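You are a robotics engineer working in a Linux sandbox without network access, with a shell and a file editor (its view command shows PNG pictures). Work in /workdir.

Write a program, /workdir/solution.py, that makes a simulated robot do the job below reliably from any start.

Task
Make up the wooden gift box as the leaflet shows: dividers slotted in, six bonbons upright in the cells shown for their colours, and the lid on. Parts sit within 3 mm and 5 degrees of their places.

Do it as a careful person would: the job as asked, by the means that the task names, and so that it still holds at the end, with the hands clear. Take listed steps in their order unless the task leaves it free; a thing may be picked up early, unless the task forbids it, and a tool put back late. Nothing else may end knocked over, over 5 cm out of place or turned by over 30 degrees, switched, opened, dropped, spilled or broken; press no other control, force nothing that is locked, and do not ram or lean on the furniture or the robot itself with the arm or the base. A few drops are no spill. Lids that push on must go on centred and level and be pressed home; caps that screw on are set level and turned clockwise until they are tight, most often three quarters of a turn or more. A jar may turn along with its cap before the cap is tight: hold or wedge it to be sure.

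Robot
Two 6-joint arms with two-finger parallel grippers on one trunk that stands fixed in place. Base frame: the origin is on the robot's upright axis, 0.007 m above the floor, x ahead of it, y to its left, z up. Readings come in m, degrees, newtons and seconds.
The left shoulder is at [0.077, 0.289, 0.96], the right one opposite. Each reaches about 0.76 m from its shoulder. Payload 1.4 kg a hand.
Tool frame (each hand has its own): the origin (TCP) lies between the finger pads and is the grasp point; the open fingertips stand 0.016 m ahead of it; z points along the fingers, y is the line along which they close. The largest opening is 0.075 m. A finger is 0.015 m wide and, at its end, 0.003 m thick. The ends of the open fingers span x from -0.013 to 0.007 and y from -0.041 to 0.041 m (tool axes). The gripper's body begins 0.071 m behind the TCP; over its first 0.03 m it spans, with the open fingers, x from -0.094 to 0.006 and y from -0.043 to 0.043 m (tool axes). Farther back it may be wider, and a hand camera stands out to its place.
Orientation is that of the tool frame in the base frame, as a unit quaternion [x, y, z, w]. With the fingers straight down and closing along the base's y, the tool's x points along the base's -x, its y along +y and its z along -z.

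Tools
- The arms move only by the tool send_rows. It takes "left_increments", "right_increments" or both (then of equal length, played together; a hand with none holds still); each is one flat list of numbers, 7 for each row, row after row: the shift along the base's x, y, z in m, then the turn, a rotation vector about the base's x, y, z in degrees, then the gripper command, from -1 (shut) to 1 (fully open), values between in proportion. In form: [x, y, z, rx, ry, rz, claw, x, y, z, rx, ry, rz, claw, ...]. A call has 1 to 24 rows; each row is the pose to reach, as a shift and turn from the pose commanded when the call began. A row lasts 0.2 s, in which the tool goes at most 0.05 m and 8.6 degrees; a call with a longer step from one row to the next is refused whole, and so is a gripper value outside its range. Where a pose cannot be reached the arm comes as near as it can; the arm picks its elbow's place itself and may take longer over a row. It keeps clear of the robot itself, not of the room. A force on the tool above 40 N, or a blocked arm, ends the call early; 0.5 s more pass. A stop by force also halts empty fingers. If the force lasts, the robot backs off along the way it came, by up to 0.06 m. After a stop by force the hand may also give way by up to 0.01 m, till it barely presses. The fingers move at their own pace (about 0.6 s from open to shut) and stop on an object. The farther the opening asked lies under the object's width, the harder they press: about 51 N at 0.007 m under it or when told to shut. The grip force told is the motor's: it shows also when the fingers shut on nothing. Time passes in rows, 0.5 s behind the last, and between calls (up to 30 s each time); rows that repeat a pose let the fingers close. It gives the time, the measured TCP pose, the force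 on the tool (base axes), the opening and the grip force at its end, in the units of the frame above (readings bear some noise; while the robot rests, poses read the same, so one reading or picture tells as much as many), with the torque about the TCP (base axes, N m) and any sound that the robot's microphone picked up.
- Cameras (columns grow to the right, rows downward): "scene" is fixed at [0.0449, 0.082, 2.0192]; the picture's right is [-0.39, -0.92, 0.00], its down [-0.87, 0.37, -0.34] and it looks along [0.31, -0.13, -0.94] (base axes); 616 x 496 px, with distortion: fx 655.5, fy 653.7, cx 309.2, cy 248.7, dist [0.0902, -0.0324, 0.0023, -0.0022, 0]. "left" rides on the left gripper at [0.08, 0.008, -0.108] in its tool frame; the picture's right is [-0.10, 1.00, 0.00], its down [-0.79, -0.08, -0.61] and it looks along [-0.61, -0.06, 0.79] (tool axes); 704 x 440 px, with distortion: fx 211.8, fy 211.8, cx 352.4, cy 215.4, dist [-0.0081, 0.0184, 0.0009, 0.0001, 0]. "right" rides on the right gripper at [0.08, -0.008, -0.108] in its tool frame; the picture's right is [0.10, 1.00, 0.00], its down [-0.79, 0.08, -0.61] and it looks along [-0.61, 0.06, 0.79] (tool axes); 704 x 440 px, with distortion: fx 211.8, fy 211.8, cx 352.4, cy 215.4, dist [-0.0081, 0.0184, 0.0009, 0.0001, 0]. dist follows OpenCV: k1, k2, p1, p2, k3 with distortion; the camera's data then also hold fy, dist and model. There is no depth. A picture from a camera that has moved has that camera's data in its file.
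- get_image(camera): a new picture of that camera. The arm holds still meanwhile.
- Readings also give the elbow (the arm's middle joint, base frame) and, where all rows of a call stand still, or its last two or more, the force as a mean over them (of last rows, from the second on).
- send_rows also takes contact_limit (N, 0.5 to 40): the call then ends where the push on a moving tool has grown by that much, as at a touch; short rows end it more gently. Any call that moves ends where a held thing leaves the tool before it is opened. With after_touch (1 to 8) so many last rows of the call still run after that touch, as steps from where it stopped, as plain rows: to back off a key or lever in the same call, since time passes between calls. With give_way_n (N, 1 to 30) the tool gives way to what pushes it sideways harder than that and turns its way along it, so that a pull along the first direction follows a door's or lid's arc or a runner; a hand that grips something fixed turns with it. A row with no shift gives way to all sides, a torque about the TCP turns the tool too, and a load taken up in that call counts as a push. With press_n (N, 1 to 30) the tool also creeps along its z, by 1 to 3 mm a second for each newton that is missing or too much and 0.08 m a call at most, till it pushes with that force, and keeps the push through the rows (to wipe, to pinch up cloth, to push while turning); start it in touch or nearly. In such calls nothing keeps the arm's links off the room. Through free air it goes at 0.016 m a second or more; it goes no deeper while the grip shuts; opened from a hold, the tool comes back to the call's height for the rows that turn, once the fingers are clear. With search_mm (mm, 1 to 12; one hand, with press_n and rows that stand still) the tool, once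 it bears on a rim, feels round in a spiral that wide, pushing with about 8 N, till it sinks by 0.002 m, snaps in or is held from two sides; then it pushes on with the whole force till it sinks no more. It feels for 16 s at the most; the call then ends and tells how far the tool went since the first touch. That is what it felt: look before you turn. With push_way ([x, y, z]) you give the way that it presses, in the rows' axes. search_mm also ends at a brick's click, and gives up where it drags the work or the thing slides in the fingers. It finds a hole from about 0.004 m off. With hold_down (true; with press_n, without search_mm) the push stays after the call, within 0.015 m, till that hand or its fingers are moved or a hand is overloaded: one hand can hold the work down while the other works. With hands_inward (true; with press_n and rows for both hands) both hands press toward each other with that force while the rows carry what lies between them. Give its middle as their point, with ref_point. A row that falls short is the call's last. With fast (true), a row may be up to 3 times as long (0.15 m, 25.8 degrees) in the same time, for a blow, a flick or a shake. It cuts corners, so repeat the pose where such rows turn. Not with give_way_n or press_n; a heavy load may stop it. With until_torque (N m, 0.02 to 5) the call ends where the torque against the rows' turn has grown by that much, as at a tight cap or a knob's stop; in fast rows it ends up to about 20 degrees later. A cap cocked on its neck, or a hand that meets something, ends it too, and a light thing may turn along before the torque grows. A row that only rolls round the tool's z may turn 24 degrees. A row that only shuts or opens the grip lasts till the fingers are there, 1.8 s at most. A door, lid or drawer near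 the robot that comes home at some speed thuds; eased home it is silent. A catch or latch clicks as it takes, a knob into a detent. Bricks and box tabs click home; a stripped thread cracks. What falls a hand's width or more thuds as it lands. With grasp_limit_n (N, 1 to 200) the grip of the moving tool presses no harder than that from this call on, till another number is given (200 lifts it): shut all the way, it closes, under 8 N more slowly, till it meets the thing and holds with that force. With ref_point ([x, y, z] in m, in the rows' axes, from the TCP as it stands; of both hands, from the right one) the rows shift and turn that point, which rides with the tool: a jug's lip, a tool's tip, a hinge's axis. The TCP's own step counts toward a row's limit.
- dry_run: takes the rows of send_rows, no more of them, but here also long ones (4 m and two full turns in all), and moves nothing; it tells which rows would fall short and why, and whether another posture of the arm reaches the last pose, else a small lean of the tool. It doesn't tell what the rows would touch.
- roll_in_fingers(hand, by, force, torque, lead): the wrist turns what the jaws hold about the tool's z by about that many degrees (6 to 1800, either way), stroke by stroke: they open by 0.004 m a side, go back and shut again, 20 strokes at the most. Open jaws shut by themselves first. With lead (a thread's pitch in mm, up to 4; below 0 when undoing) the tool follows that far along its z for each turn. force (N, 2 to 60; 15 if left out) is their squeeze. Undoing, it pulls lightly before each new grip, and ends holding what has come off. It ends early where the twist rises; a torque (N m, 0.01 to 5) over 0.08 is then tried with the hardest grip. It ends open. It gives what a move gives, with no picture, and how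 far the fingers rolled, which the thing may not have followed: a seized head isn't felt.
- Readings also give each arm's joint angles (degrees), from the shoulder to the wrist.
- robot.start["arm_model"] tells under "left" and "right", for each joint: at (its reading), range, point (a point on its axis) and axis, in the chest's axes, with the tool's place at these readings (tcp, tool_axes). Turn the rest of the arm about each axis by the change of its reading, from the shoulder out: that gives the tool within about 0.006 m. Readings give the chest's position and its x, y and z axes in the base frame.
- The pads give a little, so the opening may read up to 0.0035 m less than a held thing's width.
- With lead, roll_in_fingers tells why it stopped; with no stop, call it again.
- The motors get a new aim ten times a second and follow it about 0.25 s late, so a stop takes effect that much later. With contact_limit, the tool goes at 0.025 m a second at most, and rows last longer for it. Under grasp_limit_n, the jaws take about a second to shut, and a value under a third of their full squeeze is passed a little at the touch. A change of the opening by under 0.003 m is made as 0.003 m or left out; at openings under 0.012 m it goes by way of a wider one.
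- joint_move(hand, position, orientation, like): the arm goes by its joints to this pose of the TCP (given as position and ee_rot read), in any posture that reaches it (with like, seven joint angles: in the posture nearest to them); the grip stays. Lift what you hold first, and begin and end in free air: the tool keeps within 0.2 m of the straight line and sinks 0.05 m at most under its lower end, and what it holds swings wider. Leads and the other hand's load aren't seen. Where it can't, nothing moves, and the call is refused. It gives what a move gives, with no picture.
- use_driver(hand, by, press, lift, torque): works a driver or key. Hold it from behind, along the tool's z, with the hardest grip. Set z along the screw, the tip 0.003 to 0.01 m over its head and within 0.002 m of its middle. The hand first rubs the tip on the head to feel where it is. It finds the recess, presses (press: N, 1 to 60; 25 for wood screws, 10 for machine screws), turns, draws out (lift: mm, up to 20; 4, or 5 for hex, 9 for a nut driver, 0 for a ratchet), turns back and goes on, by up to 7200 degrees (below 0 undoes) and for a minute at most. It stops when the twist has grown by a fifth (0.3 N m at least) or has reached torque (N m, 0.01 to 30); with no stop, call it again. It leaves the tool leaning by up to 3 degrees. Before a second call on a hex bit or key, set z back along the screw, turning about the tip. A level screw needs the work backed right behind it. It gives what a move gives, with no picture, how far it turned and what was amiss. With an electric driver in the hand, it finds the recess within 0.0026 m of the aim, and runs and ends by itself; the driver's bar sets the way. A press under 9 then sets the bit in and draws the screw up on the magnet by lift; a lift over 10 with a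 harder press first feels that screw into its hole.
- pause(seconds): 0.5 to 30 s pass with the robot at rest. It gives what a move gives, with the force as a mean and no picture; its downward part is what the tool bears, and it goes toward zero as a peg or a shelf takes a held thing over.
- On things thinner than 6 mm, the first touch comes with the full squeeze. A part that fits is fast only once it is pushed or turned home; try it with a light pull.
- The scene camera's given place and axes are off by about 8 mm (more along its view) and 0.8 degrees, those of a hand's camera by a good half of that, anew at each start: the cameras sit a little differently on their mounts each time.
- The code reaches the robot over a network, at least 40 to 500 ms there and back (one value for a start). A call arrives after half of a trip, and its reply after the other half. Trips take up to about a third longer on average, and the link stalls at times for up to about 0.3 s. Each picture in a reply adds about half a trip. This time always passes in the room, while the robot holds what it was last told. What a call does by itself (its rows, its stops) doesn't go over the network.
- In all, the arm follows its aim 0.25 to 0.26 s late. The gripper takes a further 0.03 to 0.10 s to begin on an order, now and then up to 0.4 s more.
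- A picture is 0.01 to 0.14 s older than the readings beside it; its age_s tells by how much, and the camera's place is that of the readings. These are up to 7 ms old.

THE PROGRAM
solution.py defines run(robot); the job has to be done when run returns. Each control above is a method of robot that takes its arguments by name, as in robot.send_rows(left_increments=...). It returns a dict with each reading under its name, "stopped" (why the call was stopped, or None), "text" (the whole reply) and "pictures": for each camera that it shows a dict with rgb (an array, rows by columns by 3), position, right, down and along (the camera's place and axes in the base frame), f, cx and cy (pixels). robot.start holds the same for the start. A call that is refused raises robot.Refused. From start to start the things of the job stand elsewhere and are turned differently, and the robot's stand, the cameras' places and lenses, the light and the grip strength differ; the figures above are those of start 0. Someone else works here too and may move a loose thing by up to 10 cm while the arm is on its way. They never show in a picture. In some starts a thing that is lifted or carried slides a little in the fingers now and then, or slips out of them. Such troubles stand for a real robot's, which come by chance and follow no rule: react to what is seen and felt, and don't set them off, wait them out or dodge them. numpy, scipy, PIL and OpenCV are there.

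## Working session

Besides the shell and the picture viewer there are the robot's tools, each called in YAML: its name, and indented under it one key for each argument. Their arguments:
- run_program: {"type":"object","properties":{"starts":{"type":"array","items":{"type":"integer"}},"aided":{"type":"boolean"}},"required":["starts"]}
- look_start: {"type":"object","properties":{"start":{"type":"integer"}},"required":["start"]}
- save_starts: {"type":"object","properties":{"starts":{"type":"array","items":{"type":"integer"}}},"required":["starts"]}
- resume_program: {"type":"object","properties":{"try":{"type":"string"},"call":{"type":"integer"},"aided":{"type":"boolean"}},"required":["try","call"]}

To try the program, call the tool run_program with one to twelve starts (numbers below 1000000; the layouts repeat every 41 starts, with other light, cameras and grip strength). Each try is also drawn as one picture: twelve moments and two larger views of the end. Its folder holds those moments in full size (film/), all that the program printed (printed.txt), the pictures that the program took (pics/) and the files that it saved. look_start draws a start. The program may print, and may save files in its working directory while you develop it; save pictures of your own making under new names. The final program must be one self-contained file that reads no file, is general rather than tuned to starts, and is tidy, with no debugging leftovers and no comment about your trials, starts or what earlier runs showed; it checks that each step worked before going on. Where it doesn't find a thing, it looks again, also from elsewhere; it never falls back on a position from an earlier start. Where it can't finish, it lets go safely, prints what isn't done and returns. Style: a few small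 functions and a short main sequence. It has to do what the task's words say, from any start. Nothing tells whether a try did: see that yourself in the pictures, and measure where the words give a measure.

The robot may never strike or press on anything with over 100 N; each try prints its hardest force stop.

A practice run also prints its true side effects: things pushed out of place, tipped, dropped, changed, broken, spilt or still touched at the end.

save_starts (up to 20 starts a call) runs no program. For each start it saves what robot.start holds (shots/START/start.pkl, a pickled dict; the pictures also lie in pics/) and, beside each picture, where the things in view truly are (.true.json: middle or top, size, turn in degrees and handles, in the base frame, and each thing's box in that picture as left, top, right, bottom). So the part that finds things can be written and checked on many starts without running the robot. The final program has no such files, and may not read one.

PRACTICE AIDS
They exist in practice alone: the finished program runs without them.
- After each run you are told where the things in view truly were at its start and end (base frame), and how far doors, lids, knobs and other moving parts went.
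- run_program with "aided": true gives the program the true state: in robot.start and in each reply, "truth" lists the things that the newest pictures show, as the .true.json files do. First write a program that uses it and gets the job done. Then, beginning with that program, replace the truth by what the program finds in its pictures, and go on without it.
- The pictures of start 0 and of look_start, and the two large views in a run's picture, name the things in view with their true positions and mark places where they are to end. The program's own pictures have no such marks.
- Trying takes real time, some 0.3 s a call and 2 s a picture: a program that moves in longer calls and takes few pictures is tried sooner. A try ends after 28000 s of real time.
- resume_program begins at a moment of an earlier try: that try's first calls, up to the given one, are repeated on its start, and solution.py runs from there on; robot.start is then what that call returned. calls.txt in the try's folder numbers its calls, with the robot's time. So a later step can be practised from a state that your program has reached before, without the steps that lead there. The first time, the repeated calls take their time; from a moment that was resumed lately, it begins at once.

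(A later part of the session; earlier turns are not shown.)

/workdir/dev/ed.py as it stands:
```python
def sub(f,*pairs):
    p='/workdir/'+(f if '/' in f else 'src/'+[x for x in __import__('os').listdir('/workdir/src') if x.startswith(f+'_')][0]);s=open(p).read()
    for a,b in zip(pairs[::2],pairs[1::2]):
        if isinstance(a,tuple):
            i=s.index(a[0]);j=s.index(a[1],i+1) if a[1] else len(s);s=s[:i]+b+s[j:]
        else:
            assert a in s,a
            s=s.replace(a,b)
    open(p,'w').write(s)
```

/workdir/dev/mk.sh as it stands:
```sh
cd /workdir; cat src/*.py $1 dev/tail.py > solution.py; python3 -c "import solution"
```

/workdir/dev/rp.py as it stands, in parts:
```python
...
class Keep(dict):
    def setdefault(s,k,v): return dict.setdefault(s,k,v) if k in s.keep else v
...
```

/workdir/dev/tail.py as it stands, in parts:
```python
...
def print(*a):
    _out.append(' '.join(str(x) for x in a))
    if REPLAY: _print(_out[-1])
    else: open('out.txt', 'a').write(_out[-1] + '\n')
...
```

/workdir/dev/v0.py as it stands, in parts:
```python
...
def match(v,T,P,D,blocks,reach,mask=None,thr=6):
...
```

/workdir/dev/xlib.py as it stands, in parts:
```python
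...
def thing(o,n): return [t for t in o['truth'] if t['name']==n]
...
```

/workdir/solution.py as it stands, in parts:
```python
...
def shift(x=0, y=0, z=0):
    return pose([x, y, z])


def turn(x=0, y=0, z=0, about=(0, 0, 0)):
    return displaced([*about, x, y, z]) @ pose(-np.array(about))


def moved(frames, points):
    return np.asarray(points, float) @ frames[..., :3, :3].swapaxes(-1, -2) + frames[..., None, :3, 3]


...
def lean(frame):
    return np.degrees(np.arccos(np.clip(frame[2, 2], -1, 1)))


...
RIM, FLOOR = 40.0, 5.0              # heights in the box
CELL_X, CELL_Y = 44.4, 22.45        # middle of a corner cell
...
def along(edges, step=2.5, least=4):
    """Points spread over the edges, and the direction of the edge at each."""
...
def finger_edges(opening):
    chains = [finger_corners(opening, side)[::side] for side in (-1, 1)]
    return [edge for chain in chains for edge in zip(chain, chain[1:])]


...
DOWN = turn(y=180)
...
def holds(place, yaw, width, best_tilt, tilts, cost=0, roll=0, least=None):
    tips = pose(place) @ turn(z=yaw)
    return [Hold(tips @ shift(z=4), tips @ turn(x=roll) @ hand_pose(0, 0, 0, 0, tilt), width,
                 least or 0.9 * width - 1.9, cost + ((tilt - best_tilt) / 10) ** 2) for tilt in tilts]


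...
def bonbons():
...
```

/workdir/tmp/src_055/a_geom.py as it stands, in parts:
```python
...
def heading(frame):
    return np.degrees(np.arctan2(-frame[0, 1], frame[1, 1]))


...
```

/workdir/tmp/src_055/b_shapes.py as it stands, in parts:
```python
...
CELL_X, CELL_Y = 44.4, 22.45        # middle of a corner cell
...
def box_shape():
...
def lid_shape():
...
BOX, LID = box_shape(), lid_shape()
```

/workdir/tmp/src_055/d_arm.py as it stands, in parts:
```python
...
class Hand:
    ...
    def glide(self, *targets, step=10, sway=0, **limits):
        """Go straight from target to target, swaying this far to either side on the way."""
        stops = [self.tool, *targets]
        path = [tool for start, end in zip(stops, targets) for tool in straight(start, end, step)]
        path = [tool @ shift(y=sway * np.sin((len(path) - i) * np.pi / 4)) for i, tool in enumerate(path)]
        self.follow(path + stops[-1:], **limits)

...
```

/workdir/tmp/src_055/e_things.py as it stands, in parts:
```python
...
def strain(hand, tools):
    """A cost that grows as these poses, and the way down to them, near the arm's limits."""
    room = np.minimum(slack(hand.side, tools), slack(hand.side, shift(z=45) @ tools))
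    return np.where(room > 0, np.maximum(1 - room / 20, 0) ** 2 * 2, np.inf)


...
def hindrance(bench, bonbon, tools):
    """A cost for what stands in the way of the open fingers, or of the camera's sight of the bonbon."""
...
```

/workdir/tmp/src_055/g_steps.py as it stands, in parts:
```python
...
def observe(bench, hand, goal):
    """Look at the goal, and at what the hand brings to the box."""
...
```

```bash
cd /workdir && cat dev/t123.py; echo ------; cat dev/t124.py; echo -----; cat dev/pj.py; ls runs | tail -30 | tr '\n' ' '; ls runs/055* | head -30
```

```text
import glob,re,sys,numpy as np
np.set_printoptions(precision=1,suppress=True,linewidth=200)
arr=lambda s:np.array([float(x) for x in s.split()])
R=[]
for d in sorted(d for a in sys.argv[1:] for d in glob.glob(f'/workdir/runs/{a}*')):
    cur=None
    for l in open(d+'/out.txt'):
        m=re.match(r' PICK #(\d+) (\w+) bonbon (\w+) .* tilt (\S+) yaw \S+ to yaw (\S+) roll (\S+)',l)
        if m: cur=dict(run=d[14:17]+'_'+d[-3:],col=m[2],hand=m[3],tilt=float(m[4]),yaw=float(m[5]),roll=float(m[6]))
        m=re.match(r'  #(\d+) \[(.*?)\] T\[(.*?)\] (\d+) .*slid \[(.*?)\] F(\S+) w(\S+)',l)
        if m and cur: cur.update(n=int(m[1]),est=arr(m[2])[:3],t0=arr(m[3]),slid=arr(m[5])[1],w=float(m[7]))
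        m=re.match(r' SEAT #(\d+) (\w+) bonbon ([\d.]+) \[(.*?)\] T\[(.*?)\] (\d+)',l)
        if m and cur and m[2]==cur['col'] and 't0' in cur: cur.update(meas=float(m[3]),t1=arr(m[5]));R.append(cur);cur=None
if __name__=='__main__':
    for mid in (0,1):
        for rolled in (0,1):
            S=[r for r in R if (r['col'] in('white','brown'))==mid and (abs(r['roll'])>1)==rolled]
            if not S: continue
            sg=np.array([[1,np.sign(r['roll']) or 1,1] for r in S])
            e,a,b=(np.array([r[k] for r in S])*sg for k in('est','t0','t1'))
            print('mid',mid,'rolled',rolled,len(S),'est',e.mean(0),e.std(0),'before',a.mean(0),a.std(0),'after',b.mean(0)[:2],b.std(0)[:2],'move sd',(b-a).std(0)[:2],'>2:',np.mean([r['meas']>2 for r in S]).round(2))
    for r in R:
        if r['meas']>2.05: print(r['run'],r['n'],r['col'][:2],r['hand'][0],'t%d y%d r%d'%(r['tilt'],r['yaw'],r['roll']),r['est'],r['t0'],r['t1'][:2],'sl',r['slid'],'w',r['w'],r['meas'])
------
from t123 import *
F={}
for r in R: F.setdefault((r['run'],r['col']),r)
F=list(F.values())
for r in F: d=r['t0']-r['est'];r['d']=(d[0]*.7-d[2]*.7);r['x']=d[0]
cm={}
for c in('green','brown','pink','orange','white','purple'):
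    a=np.array([r['x'] for r in F if r['col']==c]);cm[c]=a.mean();print(c,len(a),'%.2f sd %.2f'%(a.mean(),a.std()),end='; ')
G={}
for r in F: G.setdefault((r['run'],r['hand']),[]).append(r['x']-cm[r['col']])
P=np.array([(np.mean(v[:i]),v[i]) for v in G.values() for i in range(1,len(v))]);print('\ncorr',np.corrcoef(P.T)[0,1].round(2),P.std(0))
-----
"""poses of the pictures of a clean run: pj.py RUN a b [show indices]"""
from u import *
d=glob.glob('/workdir/runs/*'+sys.argv[1])[0];F=sorted(glob.glob(d+'/pics/*.png'),key=lambda f:int(os.path.basename(f).split('_')[0]))[3:]
N=[l.split()[:2] for l in open(d+'/calls.txt') if 'get_image' in l];a,b=int(sys.argv[2]),int(sys.argv[3]);ims=[]
for f,(n,t) in zip(F,N):
    if a<=int(n)<=b:
        j=json.load(open(f[:-4]+'.json'));s=1 if 'left' in f else -1
        M=camera_pose(dict(position=[.08,.008*s,-.108],right=[-.1*s,1,0],down=[-.79,-.08*s,-.61],along=[-.61,-.06*s,.79]));T=camera_pose(j)@inv(M)
        print(n,'lr'[s<0],T[:3,3].round().astype(int),'y%.0f t%.0f sl%.0f'%(heading(T),np.degrees(np.arccos(-T[2,2])),slack(s,T)),end='; ')
    if n in sys.argv[4:]:
        im=cv2.resize(cv2.imread(f)[20:270,202:502],None,fx=1.4,fy=1.4,interpolation=cv2.INTER_CUBIC);cv2.putText(im,n,(3,16),0,.55,(0,255,255),2);ims.append(im[...,::-1])
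if ims: sheet(ims,3)
051_start263 052_start264 052_start265 052_start266 053_start267 053_start268 053_start269 053_start270 053_start271 053_start272 053_start273 053_start274 053_start275 053_start276 053_start277 053_start278 054_start269 054_start279 055_start280 055_start281 055_start282 055_start283 055_start284 055_start285 055_start286 055_start287 055_start288 055_start289 056_start280 056_start284 runs/055_start280:
calls.txt
film
film.png
pics
printed.txt
solution.py

runs/055_start281:
calls.txt
film
film.png
pics
printed.txt
solution.py

runs/055_start282:
calls.txt
film
film.png
pics
printed.txt
solution.py

runs/055_start283:
calls.txt
film
film.png
pics
printed.txt
```

```bash
cd /workdir && cat > tmp/q1.py <<'E'
import sys; sys.path.insert(0,'/workdir')
from solution import *
import builtins
P=builtins.print
b=next(bonbons())
prof=along(finger_edges(0),1)[0]*[1,0,1]
for hold in b.holds[7:14]:
    r=[]
    for way in (0,180):
        tool=shift(CELL_X,0,FLOOR)@turn(z=way)@hold.tool
        o=moved(tool,prof); r.append(round((64.8-abs(o[o[:,2]<RIM,0])).min(),1))
    P(round(lean(hold.tool@DOWN)),r)
E
python3 tmp/q1.py
```

```text
10 [np.float64(1.3), np.float64(10.3)]
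15 [np.float64(4.2), np.float64(8.1)]
20 [np.float64(6.9), np.float64(5.9)]
25 [np.float64(9.1), np.float64(3.7)]
30 [np.float64(11.3), np.float64(0.9)]
35 [np.float64(13.3), np.float64(-2.4)]
40 [np.float64(15.2), np.float64(-5.9)]
```

```bash
cd /workdir/dev && cat > t130.py <<'E'
import glob,re,sys,numpy as np
np.set_printoptions(precision=2,suppress=True,linewidth=200)
arr=lambda s:np.array([float(x) for x in s.split()])
R=[]
for d in sorted(d for a in sys.argv[1:] for d in glob.glob(f'/workdir/runs/{a}*')):
    cur=None;seen=set()
    try: L=list(open(d+'/out.txt'))
    except: continue
    for l in L:
        m=re.match(r' PICK #(\d+) (\w+) bonbon (\w+) .* tilt (\S+) yaw \S+ to yaw (\S+) roll (\S+)',l)
        if m:
            cur=None if m[2] in seen or m[2]=='tipped' else dict(run=d[14:17]+'_'+d[-3:],dir=d,col=m[2],hand=m[3],tilt=float(m[4]),z=[],q=[],ns=[]);seen.add(m[2])
        elif l.startswith(' PICK'): cur=None
        m=re.match(r'  #(\d+) \w+ bonbon \[(.*?)\] q (\S+) F .* z (\S+)',l)
        if m and cur: cur['z'].append(float(m[4]));cur['q'].append(float(m[3]));cur['e']=arr(m[2]);cur['ns'].append(int(m[1]))
        m=re.match(r'  #(\d+) \[(.*?)\] T\[(.*?)\] (\d+) .*slid \[(.*?)\] F(\S+) w(\S+)',l)
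        if m and cur:
            cur.setdefault('w',float(m[7]));cur.setdefault('s0',arr(m[5]))
            cur.update(n=int(m[1]),d=arr(m[3])-arr(m[2])[:3],slid=arr(m[5]))
        m=re.match(r' SEAT #(\d+) (\w+) bonbon ([\d.]+) \[(.*?)\] T\[(.*?)\] (\d+)',l)
        if m and cur and m[2]==cur['col'] and 'd' in cur: cur.update(meas=float(m[3]),t1=arr(m[5]));R.append(cur);cur=None
if __name__=='__main__':
    print(len(R))
    cols=('green','brown','pink','orange','white','purple')
    X=np.array([[r['col']==c for c in cols]+[r['z'][-1],r['z'][0],min(r['w'],28),r['q'][-1],r['tilt']] for r in R],float);y=np.array([r['d'][0] for r in R])
    for k in ([],[6],[7],[6,7],[8],[9],[10],[6,7,8]):
        A=X[:,list(range(6))+k];c=np.linalg.lstsq(A,y,rcond=None)[0];e=y-A@c
        print(k,c[6:],'sd %.2f'%e.std(),'>2.2: %.3f'%(abs(e)>2.2).mean())
    print('z last',X[:,6].mean(),X[:,6].std(),'z first',X[:,7].mean(),X[:,7].std())
    for r in R:
        if abs(r['d'][0])>2.4: print(r['run'],r['ns'][-1],r['col'][:2],r['hand'][0],int(r['tilt']),r['z'],r['q'][-1],r['w'],r['d'],r['meas'])
E
python3 t130.py 040 044 045 049 053 054 056
```

```text
292
[] [] sd 1.09 >2.2: 0.055
[6] [0.06] sd 1.08 >2.2: 0.055
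[7] [0.09] sd 1.07 >2.2: 0.055
[6, 7] [-0.07  0.15] sd 1.07 >2.2: 0.055
[8] [-0.35] sd 1.08 >2.2: 0.051
[9] [-2.09] sd 1.08 >2.2: 0.058
[10] [-0.04] sd 1.08 >2.2: 0.048
[6, 7, 8] [-0.08  0.15 -0.34] sd 1.06 >2.2: 0.055
z last 4.991438356164384 2.003805109643379 z first 5.486301369863014 2.0471373309189493
040_211 129 br l 15 [7.7, 10.8] 0.82 27.6 [ 3.   0.3 -2.8] 2.9
044_214 238 or l 25 [9.6, 10.3, 11.0] 0.95 27.7 [ 3.6 -0.3  2.1] 4.9
044_216 157 gr r 15 [8.4, 7.0, 7.6] 0.93 27.8 [-6.  -0.1  3.9] 7.2
044_226 193 br l 10 [5.0, 7.3] 0.81 28.6 [ 3.3  0.6 -2.1] 2.5
045_237 327 pu r 15 [5.7, 3.7] 0.88 27.9 [ 2.6 -0.5 -1.9] 1.8
045_242 248 wh r 15 [6.8, 4.8] 1.0 28.3 [ 3.8 -0.6 -3.1] 4.3
049_250 254 wh r 15 [5.3, 4.5] 1.0 27.9 [ 2.9 -0.2 -3. ] 3.3
053_270 277 wh r 20 [4.9, 4.7, 4.6] 0.98 28.3 [ 3.   0.2 -2.6] 3.3
053_275 180 br r 15 [6.1, 5.8, 5.9] 0.92 28.2 [ 3.2 -0.7 -3.7] 2.7
056_280 118 gr l 15 [5.4, 4.1] 1.0 27.8 [ 2.6  0.1 -2.4] 1.2
056_280 153 br l 15 [10.8, 10.9] 0.84 25.3 [ 4.9  0.4 -2.7] 4.2
056_280 255 or l 15 [4.0, 2.2, 2.8] 1.0 28.2 [ 3.1 -0.5 -3. ] 2.9
056_284 189 gr r 30 [9.6, 9.5, 8.7] 0.97 28.6 [-2.5 -0.3  0.5] 2.4
```

```bash
cd /workdir/dev && PYTHONPATH=. python3 - <<'E'
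from ed import sub
sub('e',
'''    return np.where(room > 0, np.maximum(1 - room / 20, 0) ** 2 * 2, np.inf)
''','''    return np.interp(room, (0, 5, 10, 20), (12, 2, 0.5, 0), left=np.inf)
''',
('def crowding(','def hindrance('),
'''def crowding(frame, hold):
    """A cost for fingers in a bonbon's cell: they must pass the rim, and lean off a wall beside them."""
    cell, tool = (frame[:2, 3] / (CELL_X, CELL_Y)).round(), frame @ hold.tool
    outline = moved(tool, FINGER_PROFILE)
    room = np.min((64.8, 43.4) - abs(outline[outline[:, 2] < RIM, :2]))
    sideways, roll = cell @ tool[:2, 1].round(), np.sign(tool[2, 1].round(1))
    off_middle = abs((frame[:2, 3] - cell * (CELL_X, CELL_Y)) @ tool[:2, 1])
    if room < 2 or off_middle > 1 or sideways and roll != sideways:
        return np.inf
    return max(5 - room, 0) / 2 + (2 + 4 * abs(tool[0, 1]) if sideways else abs(roll))


''',
'''    for hand, hold in in_hand or product([hand for hand in bench.hands if not hand.held], thing.holds):
        tools = thing.pose @ facings @ hold.tool
        costs = strain(hand, frames @ facings @ hold.tool) + [hold.cost + abs(heading(t)) / 200 for t in tools]
''','''    usable = [hand for hand in bench.hands if not (hand.held and thing.kind in ("box", "lid"))]
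    for hand, hold in in_hand or product(usable, thing.holds):
        tools = thing.pose @ facings @ hold.tool
        costs = strain(hand, frames @ facings @ hold.tool) + [hold.cost + abs(heading(t)) / 200 for t in tools]
        costs += sum(2 * (norm((tools - tool)[:, :3, :3], axis=(1, 2)) < 0.2) for tool in thing.misses)
''',
'''        self.lost, self.done, self.plan, self.error = True, False, None, None
''','''        self.misses = []                            # tool poses in which it could not be taken
        self.lost, self.done, self.plan, self.error = True, False, None, None
''')
sub('b','''BOX, LID = box_shape(), lid_shape()
''','''BOX, LID = box_shape(), lid_shape()
FINGER_PROFILE = along(finger_edges(0), step=1)[0] * [1, 0, 1]
''')
sub('g','''    observe(bench, hand, thing)
    hand.glide(thing.pose @ above)
''','''    observe(bench, hand, thing)
    thing.misses.append(thing.pose @ above)
    hand.glide(thing.pose @ above)
''','''    hand.held, hand.taken_at = thing, hand.tool
''','''    hand.held, hand.taken_at = thing, hand.tool
    thing.misses.pop()
''')
E
cat x9.py; cat r; cat b | head -20
```

```text
_ib, _off = insert_bonbon, set()
def insert_bonbon(bench, hand, seat):
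    if hand.held.name == 'brown bonbon' and not _off:
        _off.add(1); seat = seat @ shift(x=-3.5)
    _ib(bench, hand, seat)
_feas = is_feasible
_mr = make_room
def is_feasible(bench, part):
    if part.name == 'orange bonbon' and 2 not in _off:
        _off.add(2); persist(carry, bench, bench.box, best_place(bench, bench.box)[1]); bench.mishaps += 1
    return _feas(bench, part)
#!/bin/sh
cd /workdir; dev/b $1 | sed -E 's/(lo|sh)[0-9]+ 0\.[0-9](\/[0-9.]+)?; //g; s/[a-z]{2}[0-9]+ [01]\.[0-9](\/([01]\.[0-9]|2\.[0-5]))?; /./g'
#!/usr/bin/env python3
"""brief report of a batch"""
import sys,glob,re
for d in sorted(glob.glob(f'/workdir/runs/{sys.argv[1]}*')):
    o=[]
    for l in open(d+'/out.txt'):
        l=l.strip();m=re.match(r'SEAT #(\d+) (\w+).*? (inf|[-\d.]+) \[.*?\] (?:T\[(.*?)\] (\d+))? ?([\d.]+)',l)
        if m:
            t=[float(x) for x in m[4].split()] if m[4] else None
            o.append('%s%s %s'%(m[2][:2],m[1],m[3])+('/%.1f'%(t[0]**2+t[1]**2)**.5+(' TILT'+m[5] if int(m[5])>2 else '') if t else ''))
        elif l.startswith('Trying'): o.append('!'+re.sub('the | bonbon| divider','',l[14:])[:42])
        elif l.startswith('BACK'): o[-1]+=l[5:]
        elif l.startswith(('Stopping','CARRY')) or 'Error' in l: o.append(re.sub(' +',' ',l)[:60])
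        elif 'TEXT' in l and ('heard' in l or 'reach' in l): o.append(l.split()[0]+('reach' if 'reach' in l else re.search('heard[^\']*',l)[0]))
    print(d[14:],'; '.join(o))
```

```bash
cd /workdir && cat > dev/x10.py <<'E'

_pk0, _ib, _true_pts, _rng = pick, insert_bonbon, {}, np.random.default_rng()
def pick(bench, thing, plan):
    if thing.round and thing.name not in _true_pts:
        _true_pts[thing.name] = thing.shape.points
        k = 1 + _rng.choice([-1, 1]) * _rng.uniform(0.025, 0.045)
        print(' SCALE', thing.name, round(k, 3))
        thing.shape.points = (thing.shape.points - [0, 0, 14]) * k + [0, 0, 14]
    _pk0(bench, thing, plan)
def insert_bonbon(bench, hand, seat):
    thing = hand.held
    try: _ib(bench, hand, seat)
    finally: thing.shape.points = _true_pts[thing.name]
E
sh dev/mk.sh dev/x10.py
```

```text
(no output)
```

run_program:
  starts: [290,291,292,293,294]
  aided: true

```text
start 290: the program ran to its end; ended at 2026 s after 809 calls; force stops 0; side effects: none; picture: runs/057_start290/film.png
truly, at the start (base frame, m): wooden gift box middle [0.642, 0.003, 0.755], turned -56.0 degrees; long divider middle [0.464, 0.208, 0.756], turned -11.0 degrees; short divider middle [0.456, 0.169, 0.756], turned -11.0 degrees; short divider middle [0.448, 0.13, 0.756], turned -11.0 degrees; brown bonbon middle [0.438, -0.152, 0.751], turned 70.0 degrees; purple bonbon middle [0.493, -0.172, 0.751], turned 70.0 degrees; green bonbon middle [0.473, -0.226, 0.751], turned 70.0 degrees; orange bonbon middle [0.547, -0.191, 0.751], turned 70.0 degrees; pink bonbon middle [0.528, -0.246, 0.751], turned 70.0 degrees; white bonbon middle [0.582, -0.266, 0.751], turned 70.0 degrees; gift box lid middle [0.686, 0.236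, 0.749], turned -90.0 degrees; slat rack middle [0.456, 0.169, 0.744], turned -101.0 degrees; yellow bonbon middle [0.419, -0.207, 0.751], turned 70.0 degrees; bonbon dish middle [0.51, -0.209, 0.739], turned -110.0 degrees
truly, at the end (base frame, m): wooden gift box middle [0.468, 0.008, 0.755], turned -102.0 degrees; gift box lid middle [0.468, 0.009, 0.783], turned -102.0 degrees; yellow bonbon middle [0.419, -0.207, 0.751], turned 70.0 degrees; bonbon dish middle [0.51, -0.209, 0.739], turned -110.0 degrees; slat rack middle [0.456, 0.169, 0.744], turned -101.0 degrees; blue bonbon middle [0.602, -0.211, 0.751], turned 70.0 degrees
pink bonbon 1.0, orange bonbon 0.1, white bonbon 0.7, purple bonbon 1.2, lid 0.5
END calls 809 pics 269 t 2026.0 cpu 124

start 291: the program ran to its end; ended at 1220 s after 530 calls; force stops 0; side effects: bonbon matcha broken; picture: runs/057_start291/film.png
truly, at the start (base frame, m): wooden gift box middle [0.562, -0.027, 0.767], turned 174.0 degrees; long divider middle [0.451, 0.264, 0.768], turned 6.0 degrees; short divider middle [0.455, 0.224, 0.768], turned 6.0 degrees; short divider middle [0.459, 0.184, 0.768], turned 6.0 degrees; brown bonbon middle [0.35, -0.123, 0.763], turned 86.0 degrees; purple bonbon middle [0.407, -0.127, 0.763], turned 86.0 degrees; green bonbon middle [0.403, -0.185, 0.763], turned 86.0 degrees; orange bonbon middle [0.465, -0.131, 0.763], turned 86.0 degrees; pink bonbon middle [0.461, -0.189, 0.763], turned 86.0 degrees; white bonbon middle [0.519, -0.193, 0.763], turned 86.0 degrees; gift box lid middle [0.61, 0.178, 0.761], turned -120.0 degrees; slat rack middle [0.455, 0.224, 0.756], turned -84.0 degrees; yellow bonbon middle [0.345, -0.181, 0.763], turned 86.0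 degrees; bonbon dish middle [0.434, -0.158, 0.751], turned -94.0 degrees
truly, at the end (base frame, m): wooden gift box middle [0.438, 0.031, 0.767], turned -103.0 degrees; long divider middle [0.438, 0.031, 0.761], turned -103.0 degrees; short divider middle [0.433, 0.009, 0.761], turned -13.0 degrees; short divider middle [0.443, 0.052, 0.761], turned -13.0 degrees; brown bonbon middle [0.415, 0.036, 0.764], turned 71.0 degrees; purple bonbon middle [0.407, -0.127, 0.763], turned 86.0 degrees; green bonbon middle [0.426, 0.08, 0.764], turned 174.0 degrees; orange bonbon middle [0.486, -0.14, 0.763], turned 95.0 degrees; pink bonbon middle [0.407, -0.007, 0.764], turned 163.0 degrees; white bonbon middle [0.519, -0.193, 0.763], turned 86.0 degrees; gift box lid middle [0.61, 0.178, 0.761], turned -120.0 degrees; yellow bonbon middle [0.345, -0.181, 0.763], turned 86.0 degrees; slat rack middle [0.455, 0.224, 0.756], turned -85.0 degrees; bonbon dish middle [0.434, -0.158, 0.751], turned -94.0 degrees; blue bonbon middle [0.523, -0.136, 0.763], turned 86.0 degrees
nt wrong too often. Not in place: orange bonbon, white bonbon, purple bonbon, lid
END calls 530 pics 161 t 1219.6 cpu 95

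start 292: the program ran to its end; ended at 1579 s after 722 calls; force stops 0; side effects: none; picture: runs/057_start292/film.png
truly, at the start (base frame, m): wooden gift box middle [0.311, 0.053, 0.755], turned -44.0 degrees; long divider middle [0.338, 0.277, 0.756], turned -18.0 degrees; short divider middle [0.326, 0.239, 0.756], turned -18.0 degrees; short divider middle [0.313, 0.201, 0.756], turned -18.0 degrees; brown bonbon middle [0.31, -0.164, 0.751], turned 97.0 degrees; purple bonbon middle [0.368, -0.157, 0.751], turned 97.0 degrees; green bonbon middle [0.375, -0.214, 0.751], turned 97.0 degrees; orange bonbon middle [0.425, -0.149, 0.751], turned 97.0 degrees; pink bonbon middle [0.432, -0.207, 0.751], turned 97.0 degrees; white bonbon middle [0.49, -0.199, 0.751], turned 97.0 degrees; gift box lid middle [0.493, 0.142, 0.749], turned 110.0 degrees; slat rack middle [0.326, 0.239, 0.744], turned -108.0 degrees; yellow bonbon middle [0.317, -0.221, 0.751], turned 97.0 degrees; bonbon dish middle [0.4, -0.182, 0.739], turned -83.0 degrees; blue bonbon middle [0.483, -0.142, 0.751], turned 97.0 degrees
truly, at the end (base frame, m): wooden gift box middle [0.298, 0.052, 0.755], turned -44.0 degrees; long divider middle [0.298, 0.052, 0.749], turned -44.0 degrees; short divider middle [0.314, 0.036, 0.749], turned 36.0 degrees; short divider middle [0.282, 0.067, 0.749], turned 55.0 degrees; brown bonbon middle [0.281, 0.035, 0.752], turned 147.0 degrees; purple bonbon middle [0.368, -0.157, 0.751], turned 97.0 degrees; green bonbon middle [0.251, 0.067, 0.752], turned -126.0 degrees; orange bonbon middle [0.282, 0.099, 0.752], turned -125.0 degrees; pink bonbon middle [0.313, 0.005, 0.752], turned -130.0 degrees; white bonbon middle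 [0.314, 0.068, 0.752], turned 53.0 degrees; gift box lid middle [0.493, 0.142, 0.749], turned 110.0 degrees; slat rack middle [0.325, 0.24, 0.744], turned -106.0 degrees; yellow bonbon middle [0.317, -0.221, 0.751], turned 97.0 degrees; bonbon dish middle [0.4, -0.182, 0.739], turned -83.0 degrees; price rail middle [0.569, 0.586, 0.761], turned 2.0 degrees; cross brace middle [0.568, 0.632, 0.767], turned 2.0 degrees
bonbon will not sit in its place. Not in place: white bonbon, purple bonbon, lid
END calls 722 pics 234 t 1578.6 cpu 126

start 293: the program ran to its end; ended at 1351 s after 523 calls; force stops 0; side effects: bonbon dark is still touched; picture: runs/057_start293/film.png
truly, at the start (base frame, m): wooden gift box middle [0.384, 0.113, 0.759], turned 172.0 degrees; long divider middle [0.278, 0.37, 0.76], turned -11.0 degrees; short divider middle [0.271, 0.33, 0.76], turned -11.0 degrees; short divider middle [0.263, 0.291, 0.76], turned -11.0 degrees; brown bonbon middle [0.314, -0.033, 0.756], turned 94.0 degrees; purple bonbon middle [0.372, -0.03, 0.756], turned 94.0 degrees; green bonbon middle [0.375, -0.088, 0.756], turned 94.0 degrees; orange bonbon middle [0.43, -0.026, 0.756], turned 94.0 degrees; pink bonbon middle [0.433, -0.084, 0.756], turned 94.0 degrees; white bonbon middle [0.491, -0.081, 0.756], turned 94.0 degrees; gift box lid middle [0.5, 0.367, 0.754], turned 80.0 degrees; slat rack middle [0.271, 0.33, 0.748], turned -101.0 degrees; yellow bonbon middle [0.317, -0.091, 0.756], turned 94.0 degrees; bonbon dish middle [0.402, -0.057, 0.743], turned -86.0 degrees; blue bonbon middle [0.488, -0.023, 0.756], turned 94.0 degrees
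truly, at the end (base frame, m): wooden gift box middle [0.379, 0.121, 0.759], turned 172.0 degrees; long divider middle [0.38, 0.121, 0.753], turned -8.0 degrees; short divider middle [0.401, 0.118, 0.753], turned -98.0 degrees; short divider middle [0.357, 0.124, 0.753], turned -98.0 degrees; brown bonbon middle [0.309, -0.41, 0.934], turned -77.0 degrees; purple bonbon middle [0.372, -0.03, 0.756], turned 94.0 degrees; green bonbon middle [0.332, 0.106, 0.757], turned 87.0 degrees; orange bonbon middle [0.43, -0.026, 0.756], turned 94.0 degrees; pink bonbon middle [0.433, -0.084, 0.756], turned 94.0 degrees; white bonbon middle [0.491, -0.081, 0.756], turned 94.0 degrees; gift box lid middle [0.5, 0.367, 0.754], turned 80.0 degrees; slat rack middle [0.27, 0.331, 0.748], turned -101.0 degrees; yellow bonbon middle [0.317, -0.091, 0.756], turned 94.0 degrees; bonbon dish middle [0.402, -0.057, 0.743], turned -86.0 degrees; price rail middle [0.584, 0.695, 0.765], turned 2.0 degrees
lace: brown bonbon, pink bonbon, orange bonbon, white bonbon, purple bonbon, lid
END calls 523 pics 177 t 1351.1 cpu 111

start 294: the program ran to its end; ended at 1956 s after 875 calls; force stops 0; side effects: none; picture: runs/057_start294/film.png
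truly, at the start (base frame, m): wooden gift box middle [0.538, 0.07, 0.752], turned -147.0 degrees; long divider middle [0.348, 0.242, 0.753], turned 28.0 degrees; short divider middle [0.367, 0.206, 0.753], turned 28.0 degrees; short divider middle [0.386, 0.171, 0.753], turned 28.0 degrees; brown bonbon middle [0.328, -0.072, 0.749], turned 83.0 degrees; purple bonbon middle [0.386, -0.079, 0.749], turned 83.0 degrees; green bonbon middle [0.379, -0.136, 0.749], turned 83.0 degrees; orange bonbon middle [0.444, -0.086, 0.749], turned 83.0 degrees; pink bonbon middle [0.436, -0.144, 0.749], turned 83.0 degrees; white bonbon middle [0.494, -0.151, 0.749], turned 83.0 degrees; gift box lid middle [0.575, 0.323, 0.747], turned 81.0 degrees; yellow bonbon middle [0.321, -0.129, 0.749], turned 83.0 degrees; bonbon dish middle [0.411, -0.111, 0.736], turned -97.0 degrees; slat rack middle [0.367, 0.206, 0.741], turned -62.0 degrees; blue bonbon middle [0.501, -0.094, 0.749], turned 83.0 degrees
truly, at the end (base frame, m): wooden gift box middle [0.418, 0.073, 0.752], turned -161.0 degrees; gift box lid middle [0.418, 0.074, 0.78], turned 19.0 degrees; slat rack middle [0.367, 0.207, 0.741], turned -63.0 degrees; yellow bonbon middle [0.321, -0.129, 0.749], turned 83.0 degrees; bonbon dish middle [0.411, -0.111, 0.736], turned -97.0 degrees; blue bonbon middle [0.501, -0.094, 0.749], turned 83.0 degrees
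pink bonbon 0.5, orange bonbon 0.7, white bonbon 0.4, purple bonbon 1.0, lid 0.4
END calls 875 pics 290 t 1956.1 cpu 123
```

```bash
cd /workdir && dev/b 057; grep -h SCALE runs/057*/out.txt | awk '{printf "%s %s; ", substr($2,1,2), $4}'
```

```text
057_start290 CARRY box [626 -3 122] [460 -10 75]; lo78 0.0/0.0; sh112 0.0/0.6; !short is caught#137; sh173 0.0/0.7; lo177 0.0/0.0; sh179 0.0/0.7; sh183 0.3/0.7; gr220 3.8/4.1; gr257 0.8/0.7; lo261 0.0/1.0; sh263 0.0/0.6; sh267 0.0/0.4; gr269 0.6/0.7; !right hand was stopped: stopped in row 4 (#280; CARRY tipped bonbon [ 426 -155 43] [530 156 75]; br357 4.1/4.0; br386 0.9/0.9; lo388 0.0/1.0; sh390 0.0/0.6; sh394 0.0/0.4; gr396 0.6/0.7; br399 0.6/0.9; pi431 3.9/3.5; pi460 0.9/1.2; lo464 0.0/1.0; sh466 0.0/0.6; sh470 0.0/0.4; gr472 0.6/0.7; br475 0.8/0.9; pi480 0.9/1.2; !right hand was stopped: stopped in row 5 (#490; or533 4.9/4.9; or564 0.2/0.8; lo568 0.3/0.0; sh570 0.0/0.6; sh574 0.3/0.4; gr576 0.5/0.7; br579 1.1/0.9; pi584 0.9/0.9; or589 0.1/0.8; wh622 3.5/3.6; wh655 0.7/0.1; lo660 0.0/0.0; sh664 0.0/0.6; sh668 0.3/0.4; gr670 0.5/0.7; br673 1.0/0.9; pi678 0.9/0.9; or683 0.1/0.8; wh687 0.7/0.1; pu715 2.9/2.7; pu748 1.1/1.3; lo752 0.3/0.0; sh754 0.3/0.6; sh758 0.6/0.4; gr760 0.5/0.7; br763 1.0/0.9; pi768 1.0/0.9; or773 0.1/0.8; wh777 0.7/0.1; pu781 1.2/1.3; li807 0.5/1.0
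057_start291 CARRY box [568 -33 -6] [ 450 10 -105]; lo74 0.0/1.0; sh104 0.0/0.9; sh134 0.3/0.4; !fingers have missed green#147; gr195 5.6/6.4; gr226 0.7/0.7; lo228 0.3/0.0; sh232 0.0/0.4; sh236 0.3/0.4; gr240 0.6/0.7; br271 4.4/4.0; br303 0.8/1.1; lo307 0.3/0.0; sh311 0.3/0.4; sh315 0.3/0.4; gr319 0.5/0.7; br322 0.9/1.1; pi353 2.9/2.7; pi384 1.1/0.9; lo389 0.0/0.0; sh393 0.3/0.4; sh397 0.3/0.6; gr401 0.6/0.7; br404 0.8/1.1; pi409 1.1/0.9; !right hand was stopped: stopped in row 4 (#421; !right hand was stopped: stopped in row 5 (#436; !right hand was stopped: stopped in row 4 (#451; !right hand was stopped: stopped in row 4 (#466; !right hand was stopped: stopped in row 4 (#481; !right hand was stopped: stopped in row 5 (#496; !right hand was stopped: stopped in row 4 (#511; !right hand was stopped: stopped in row 5 (#526; Stopping, as a step went wrong too often. Not in place: oran
057_start292 lo50 0.0/0.0; sh78 0.6/1.1; sh108 0.0/0.4; !right hand was stopped: stopped in row 4 (#119; gr156 5.6/5.5; gr185 0.7/0.6; lo189 0.0/1.0; sh192 0.3/0.6; sh195 0.3/1.1; gr200 0.7/0.6; br223 6.8/6.6; br248 3.4/2.7; br275 1.8/0.9; lo280 0.3/1.0; sh284 0.3/0.4; sh287 0.6/1.1; gr292 0.8/0.6; br294 1.3/0.9; pi318 3.7/4.0; pi345 0.8/0.3; lo349 0.3/1.0; sh352 0.3/0.4; sh355 0.3/1.1; gr360 0.8/0.6; br362 0.9/0.9; pi365 0.8/0.3; !right hand was stopped: stopped in row 5 (#379; !right hand was stopped: stopped in row 5 (#402; !right hand was stopped: stopped in row 5 (#419; or459 4.3/4.8; or490 0.3/0.7; lo492 0.0/0.0; sh495 0.3/1.1; sh498 0.6/0.6; gr503 0.8/1.4; br505 0.9/1.6; pi508 0.9/1.3; or513 0.2/0.7; wh549 5.0/5.8; wh583 inf/0.4; wh628 inf/0.9; wh674 inf/1.3; wh719 inf/0.4; Stopping, as the white bonbon will not sit in its place. Not
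057_start293 lo49 0.0/0.0; sh80 0.3/0.3; sh111 0.0/0.1; gr136 3.5/3.1; gr163 0.7/0.1; lo166 0.0/0.0; sh168 0.3/0.1; sh171 0.0/0.1; gr173 0.8/0.1; !right hand was stopped: stopped in row 6 (#188; CARRY tipped bonbon [355 36 -78] [ 389 303 -105]; CARRY tipped bonbon [393 275 149] [260 95 89]; br401 inf/56.8 TILT15; Stopping, as the brown bonbon is nowhere to be seen. Not in 
057_start294 CARRY box [539 62 32] [430 50 14]; lo63 0.3/0.0; sh96 0.0/0.6; !short is caught#120; sh153 0.3/0.2; lo156 0.3/0.0; sh158 0.0/0.2; sh161 0.3/0.2; !right hand was stopped: stopped in row 4 (#172; !right hand was stopped: stopped in row 4 (#185; !right hand was stopped: stopped in row 4 (#198; !right hand was stopped: stopped in row 9 (#216; CARRY tipped bonbon [444 96 17] [470 235 89]; !tipped is not where it was#255; CARRY tipped bonbon [475 234 1] [460 225 89]; !left hand was stopped: stopped in row 10 (#271; CARRY tipped bonbon [474 237 1] [460 225 89]; gr326 3.8/3.5; gr353 2.3/2.3; gr386 1.7/1.6; lo389 0.3/1.0; sh391 0.3/0.2; sh394 6.3/0.9; sh426 0.3/1.0; lo430 0.3/0.9; sh432 0.3/1.3 TILT3; sh435 0.3/1.0; gr437 1.9/1.7; br469 5.9/6.2; br500 1.6/1.8; lo502 0.0/0.9; sh505 0.3/1.0; sh508 0.3/1.3; gr510 1.9/1.5; br512 1.6/1.8; pi548 4.4/4.1; pi579 0.5/0.8; lo584 0.3/0.0; sh587 0.3/1.3; sh590 0.3/0.2; gr592 1.8/1.7; br594 1.5/1.1; pi599 0.5/0.8; or628 5.6/5.4; or661 0.7/1.8; lo665 0.0/1.4; sh667 0.3/1.0; sh670 0.3/0.8; gr672 1.8/2.2; br674 1.5/1.9; pi679 0.5/0.3; or684 0.8/1.8; wh714 5.2/5.2; wh746 0.4/0.7; lo748 0.0/0.9; sh750 0.3/1.3; sh753 1.2/0.2; gr755 1.7/1.7; br757 1.6/0.8; pi762 0.5/0.8; or767 0.7/0.8; wh771 0.4/0.7; pu797 3.7/2.6; pu822 1.0/0.7; lo824 0.3/0.9; sh826 0.3/1.3; sh829 1.2/0.2; gr831 1.8/1.7; br833 1.5/0.8; pi838 0.5/0.8; or843 0.7/0.8; wh847 0.4/0.7; pu849 1.0/0.7; li872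 0.4/0.9
gr 1.028; br 0.97; pi 1.026; or 0.962; wh 1.037; pu 1.029; gr 0.967; br 0.969; pi 1.025; or 0.957; gr 0.967; br 1.036; pi 1.032; or 0.969; wh 0.957; gr 1.026; br 0.969; gr 0.956; br 0.956; pi 1.044; or 1.043; wh 0.956; pu 1.025; 
```

```bash
cd /workdir && grep -n "" runs/057_start292/out.txt | sed -n '/PICK #51[0-9] white/,/PICK #6[0-9][0-9]/p' | cut -d: -f2- | cut -c1-170 | head -60; V='(2,(220,40,480,260),3)' timeout 500 python3 dev/rp.py 057_start292 549 575 579 581 583 719 | tail -3
```

```text
 PICK #513 white bonbon right at [ 497.9 -195.4  733.4] tilt 15 yaw 4 to yaw 46 roll 0
 SCALE white bonbon 0.957
  #518 white bonbon [ 4.5  1.7 19.8  0.   0.3 -0.2] q 1.00 F [0 0 1] z 9.4
  #521 white bonbon [-0.6  0.3  0.9 -0.1  0.4 -0.1] q 1.00 F [-1 -1  1] z 8.4
  #526 [-2.1 -0.9 48.1 -1.   0.2 -0.8] T[ 4.4 -0.5 41.5] 1 q 0.98 0.77 slid [-0.3  0.7 -0.2] F1 w25.1
  #528 [-1.1  1.9 49.8 -0.2  0.4 -0.1] T[ 4.5  2.4 43.5] 1 q 0.98 0.76 slid [-0.3  0.7 -0.2] F1 w25.1
  #530 [ 0.3  0.  21.  -0.3  0.2 -0.2] T[ 6.5  0.2 14.5] 1 q 0.94 0.76 slid [-0.3  0.7 -0.2] F0 w25.1
  #532 [-0.7 -0.2  5.5 -0.2  0.3 -0.2] T[ 5.1  0.2 -0.5] 0 q 0.92 0.81 slid [-0.3  0.7 -0.2] F6 w25.1
  #534 [ 0.3  0.   5.9 -0.2  0.1 -0.2] T[ 5.8 -0.5 -0.5] 0 q 0.93 0.77 slid [-0.3  2.  -0.2] F8 w25.3
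  #536 [ 0.6  0.   5.6 -0.2  0.  -0.2] T[ 6.5  0.2 -0.5] 0 q 0.92 0.70 slid [-0.2  3.4 -0.2] F12 w25.6
  #538 [ 0.7 -0.2  0.  -0.1 -0.  -0.1] T[ 6.5  0.2 -0.5] 0 q 0.93 0.00 slid [-0.2  3.4 -0.2] F3 w27.2
  #540 [-2.3 -0.7 -0.5 -0.2  0.1 -0.1] T[ 3.7 -1.2 -0.5] 0 q 0.93 0.00 slid [-0.2  3.4 -0.2] F1 w27.2
  #542 [-0.6 -0.5  0.1 -0.2  0.2 -0.2] T[ 5.8 -0.5  0.5] 0 q 0.92 0.00 slid [-0.2  3.4 -0.2] F1 w27.2
  #549 box [ 44.8 -11.1  49.   -1.8  14.1  14.3] q 0.99 F [ 1  2 -1] z 5.0
 SEAT #549 white bonbon 5.0 [ 5.  -0.1] T[ 5.8 -0.5 -0.5] 0 0.93
 PICK #549 white bonbon left at [319.5  75.6 740.4] tilt 10 yaw -133 to yaw -133 roll 0
  #555 white bonbon [-2.5 -0.4 41.1 -0.5  0.9  1.1] q 0.00 F [0 1 2] z 6.3
  #558 white bonbon [ 0.5  1.  15.6  0.3  0.3  0.3] q 0.00 F [0 0 0] z 6.2
  #560 white bonbon [ 0.5  0.  14.1  0.7  0.3  0.3] q 0.00 F [1 0 0] z 6.3
  #562 white bonbon [ 0.4  0.8 -0.9  0.1  0.3  0.2] q 0.00 F [-2  1  0] z 6.1
  #567 [-2.2 -0.3 45.6  0.8 -0.   0.4] T[-3.7 -0.3 45.5] 0 q 0.99 0.85 slid [ 0.1  0.8 -0.2] F-2 w27.7
  #569 [-0.2 -0.2 50.8  0.5  0.   0.3] T[-0.9 -0.3 51.5] 0 q 0.99 0.86 slid [ 0.1  0.8 -0.2] F0 w27.7
  #571 [-0.1  0.4 23.1  0.4 -0.1  0.3] T[-1.6  0.4 23.5] 0 q 0.98 0.98 slid [ 0.1  0.8 -0.2] F0 w27.7
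  #573 [ 0.5  0.3  2.   0.1 -0.   0.1] T[-0.2  0.4  2.5] 0 q 0.96 1.00 slid [ 0.1  0.8 -0.2] F0 w27.7
  #579 box [  1.  -27.7  49.6   7.5   6.8 -90.1] q 0.99 F [-1  1  0] z 1.8
  #581 box [ 35.9 -14.6  50.1   4.1   8.7 -45.6] q 0.99 F [-2  2  0] z 1.1
  #583 box [48.9 19.  50.   0.5  9.6 -0.7] q 1.00 F [ 0 -1  0] z 1.6
 SEAT #583 white bonbon inf [-0.2  1. ] T[-0.2  0.4 -0.5] 0 0.89
  #586 box [ -1.8 -20.6  48.2   7.7   8.  -88.8] q 0.98 F [ 0 -2 -1] z 2.2
  #588 box [ 34.5 -11.5  50.1   4.4   9.  -45.1] q 0.98 F [0 1 0] z 1.3
  #593 box [ -46.5   13.1   49.7   22.4    2.3 -164.2] q 0.99 F [-1 -2  0] z 4.4
 SEEK #593 wh [316  72] ('wh', [315, 71, 136], 'boxed') 1.16 t0 ('T', [314, 68, 752], 0)
 PICK #593 white bonbon left at [315.4  71.4 739.8] tilt 15 yaw 47 to yaw -133 roll 0
  #598 white bonbon [-0.3 -1.  40.2  0.8 -0.4  0.3] q 0.00 F [1 1 0] z 6.5
  #601 white bonbon [-0.9 -0.7 15.1  0.4  0.1  0.2] q 0.00 F [0 1 1] z 6.2
  #603 white bonbon [-0.8  0.7 -0.1  0.5  0.1  0.2] q 0.00 F [0 0 2] z 6.2
  #610 [-0.2 -0.7 49.4  0.4  0.2  0.6] T[-0.9 -0.3 48.5] 0 q 0.98 0.81 slid [ 0.8  1.1 -0.2] F-1 w27.3
  #612 [-0.1 -1.9 49.1  0.2  0.2  0.3] T[-0.2 -1.  47.5] 1 q 0.98 0.81 slid [ 0.8  1.1 -0.2] F1 w27.3
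  #614 [-0.3  2.  22.1  0.4  0.3  0.4] T[-0.1  1.8 20.5] 0 q 0.98 0.79 slid [ 0.8  1.1 -0.2] F0 w27.3
  #616 [-0.2  0.5 22.2  0.6  0.3  0.6] T[-0.2  0.4 20.5] 0 q 0.97 0.79 slid [ 0.8  1.1 -0.2] F1 w27.3
  #618 [-0.2 -0.3  2.9  0.1  0.2  0.1] T[-0.2  0.4  1.5] 0 q 0.97 0.00 slid [ 0.8  1.1 -0.2] F0 w27.3
  #624 box [-27.3  -1.4  50.2 -22.4   1.3 178.3] q 0.99 F [-1  2  1] z 1.8
  #626 box [ -13.6  -34.1   48.8   17.4    6.5 -134.5] q 0.98 F [0 0 1] z 1.5
  #628 box [ 19.5 -50.   50.1  11.7  10.8 -89.8] q 1.00 F [-1  0  2] z 1.2
 SEAT #628 white bonbon inf [-0.3 -0.4] T[-0.9 -0.3 -0.5] 0 0.89
  #631 box [ -21.2    2.5   48.1   23.1    0.6 -177.6] q 0.98 F [ 0 -2  0] z 2.2
  #633 box [ -10.6  -35.    50.3   17.7    6.7 -134.5] q 0.98 F [0 0 1] z 1.1
  #638 box [ 11.9  46.2  49.2 -13.8  10.9 103.3] q 0.99 F [-1 -4  0] z 4.5
 SEEK #638 wh [316  72] ('wh', [314, 72, -43], 'boxed') 1.18 t0 ('T', [314, 69, 752], 0)
 PICK #638 white bonbon left at [314.8  72.5 739.9] tilt 15 yaw -43 to yaw -133 roll 8
```

```bash
cd /workdir && cat dev/rp.py dev/u.py; ls -la tmp/a.png
```

```text
"""replay: python3 dev/rp.py RUN [own] [n n n ...] -> sheet of the fits in those calls"""
import sys,glob,pickle,json,os,cv2,numpy as np
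def load(run,own=True,quiet=True):
    d=glob.glob(f'/workdir/runs/*{run}')[0];G={}
    src=open(d+'/solution.py').read() if own else ''.join(open(f).read() for f in sorted(glob.glob('/workdir/src/*.py'))+['/workdir/dev/tail.py'])
    exec(compile(src,'sol','exec'),G);G['REPLAY']=True
    if quiet: G['_print']=lambda *a:0
    start,log=pickle.load(open(d+'/log.pkl','rb'));files=[f for f in sorted(glob.glob(d+'/pics/*.png'),key=lambda f:int(os.path.basename(f).split('_')[0])) if '/000_' not in f]
    idx={i+1:f for i,f in zip([i for i,l in enumerate(log) if l[0]=='get_image'],files)}
    class R:
        Refused=RuntimeError;n=0;stop=1e9
        def do(s,name,kw):
            if s.n>=min(len(log),s.stop) or log[s.n][0]!=name: raise SystemExit
            o=dict(log[s.n][2]);s.n+=1
            if name=='get_image': o['pictures']={k:{**p,'n':s.n,'rgb':cv2.imread(idx[s.n])[...,::-1].copy()} for k,p in o['pictures'].items()}
            return o
        def send_rows(s,**kw): return s.do('send_rows',kw)
        def get_image(s,**kw): return s.do('get_image',kw)
        def pause(s,**kw): return s.do('pause',kw)
    r=R();r.start=start;r.log=log;r.idx=idx;return G,r
class Keep(dict):
    def setdefault(s,k,v): return dict.setdefault(s,k,v) if k in s.keep else v
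def play(G,r,stop=1e9,keep=None):
    if keep is not None: G['FITS']=Keep();G['FITS'].keep={min([m for m in r.idx if m>=n] or [max(r.idx)]) for n in keep}
    r.stop=stop
    try: G['run'](r)
    except SystemExit: pass
def show(G,r,ns,k=2,box=(182,20,522,270),cols=2):
    ims=[]
    for n in ns:
        n=min([m for m in r.idx if m>=n] or [max(r.idx)])
        im=cv2.resize(cv2.imread(r.idx[n]),None,fx=k,fy=k,interpolation=cv2.INTER_CUBIC);txt=str(n)
        if n in G['FITS'] and not os.environ.get('RAW'):
            v,*F=G['FITS'][n];best={}
            for s,T,q in F:
                if q>best.get(id(s),(0,0,-1))[2]: best[id(s)]=(s,T,q)
            for (s,T,q),col in zip(best.values(),[(0,255,0),(255,0,255),(255,255,0),(0,255,255)]*9):
                txt+=' %.2f'%q
                try:
                    for u in v.project(s,T)[1]: cv2.circle(im,tuple(int(round(a)) for a in (u+.5)*k-.5),int(k>=3),col,-1)
                except Exception: pass
        im=im[int(box[1]*k):int(box[3]*k),int(box[0]*k):int(box[2]*k)].copy();cv2.putText(im,txt,(3,16),0,.55,(0,255,255),2);ims.append(im)
    while len(ims)%cols: ims.append(ims[0]*0)
    cv2.imwrite('/workdir/tmp/a.png',np.vstack([np.hstack(ims[i:i+cols]) for i in range(0,len(ims),cols)]))
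if __name__=='__main__':
    G,r=load(sys.argv[1],not os.environ.get('NEW'),not os.environ.get('NEW'));ns=[int(a) for a in sys.argv[2:]]
    if not os.environ.get('RAW'): play(G,r,max(ns)+4 if ns else 1e9,ns)
    if ns: show(G,r,ns,*eval(os.environ.get('V','()')))
import sys,glob,pickle,json,os,time
exec(''.join(open(f).read() for f in sorted(glob.glob('/workdir/src/*.py'))))
np.set_printoptions(precision=1,suppress=True,linewidth=200)
def tpose(t): return shift(t['centre'][0]*1e3,t['centre'][1]*1e3,t['foot_top_z'][0]*1e3)@turn(z=t['yaw'])
def draw(v,items,k=2,crop=None,text=''):
    im=cv2.resize(v.picture['rgb'],None,fx=k,fy=k,interpolation=cv2.INTER_CUBIC);al=[]
    for shape,T,col in items:
        if T is None: continue
        try: uv=v.project(shape,T)[1]
        except Trouble: uv=v.pixels(T,shape.outline(v.eye(T))[0])
        al.append(uv)
        for u in uv: cv2.circle(im,tuple(int(round(a)) for a in (u+.5)*k-.5),int(k>=2),col,-1)
    if crop:
        c=((al[0].min(0)+al[0].max(0))/2*k).astype(int) if al else np.array([352,150])*k;w,h=crop
        x0=int(np.clip(c[0]-w//2,0,im.shape[1]-w));y0=int(np.clip(c[1]-h//2,0,im.shape[0]-h));im=im[y0:y0+h,x0:x0+w]
    im=np.ascontiguousarray(im);cv2.putText(im,str(text),(3,16),0,.55,(255,255,0),2)
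    return im
def sheet(ims,n,name='/workdir/tmp/a.png'):
    ims=list(ims)
    while len(ims)%n: ims.append(ims[0]*0)
    cv2.imwrite(name,np.vstack([np.hstack(ims[r:r+n]) for r in range(0,len(ims),n)])[:,:,::-1])
def data(run): return pickle.load(open(f'/workdir/tmp/{run}.pkl','rb'))
def vw(d): return View({**d['pic'],'rgb':cv2.imread(d['file'])[...,::-1].copy()},d['cam'],d['cast']).without(d['tool'],gripper_hulls(d['opening']))
def leaflet(): return [*dividers(), *bonbons(), box_lid()]
-rw-r--r-- 1 agent agent 1806572 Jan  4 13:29 tmp/a.png
```

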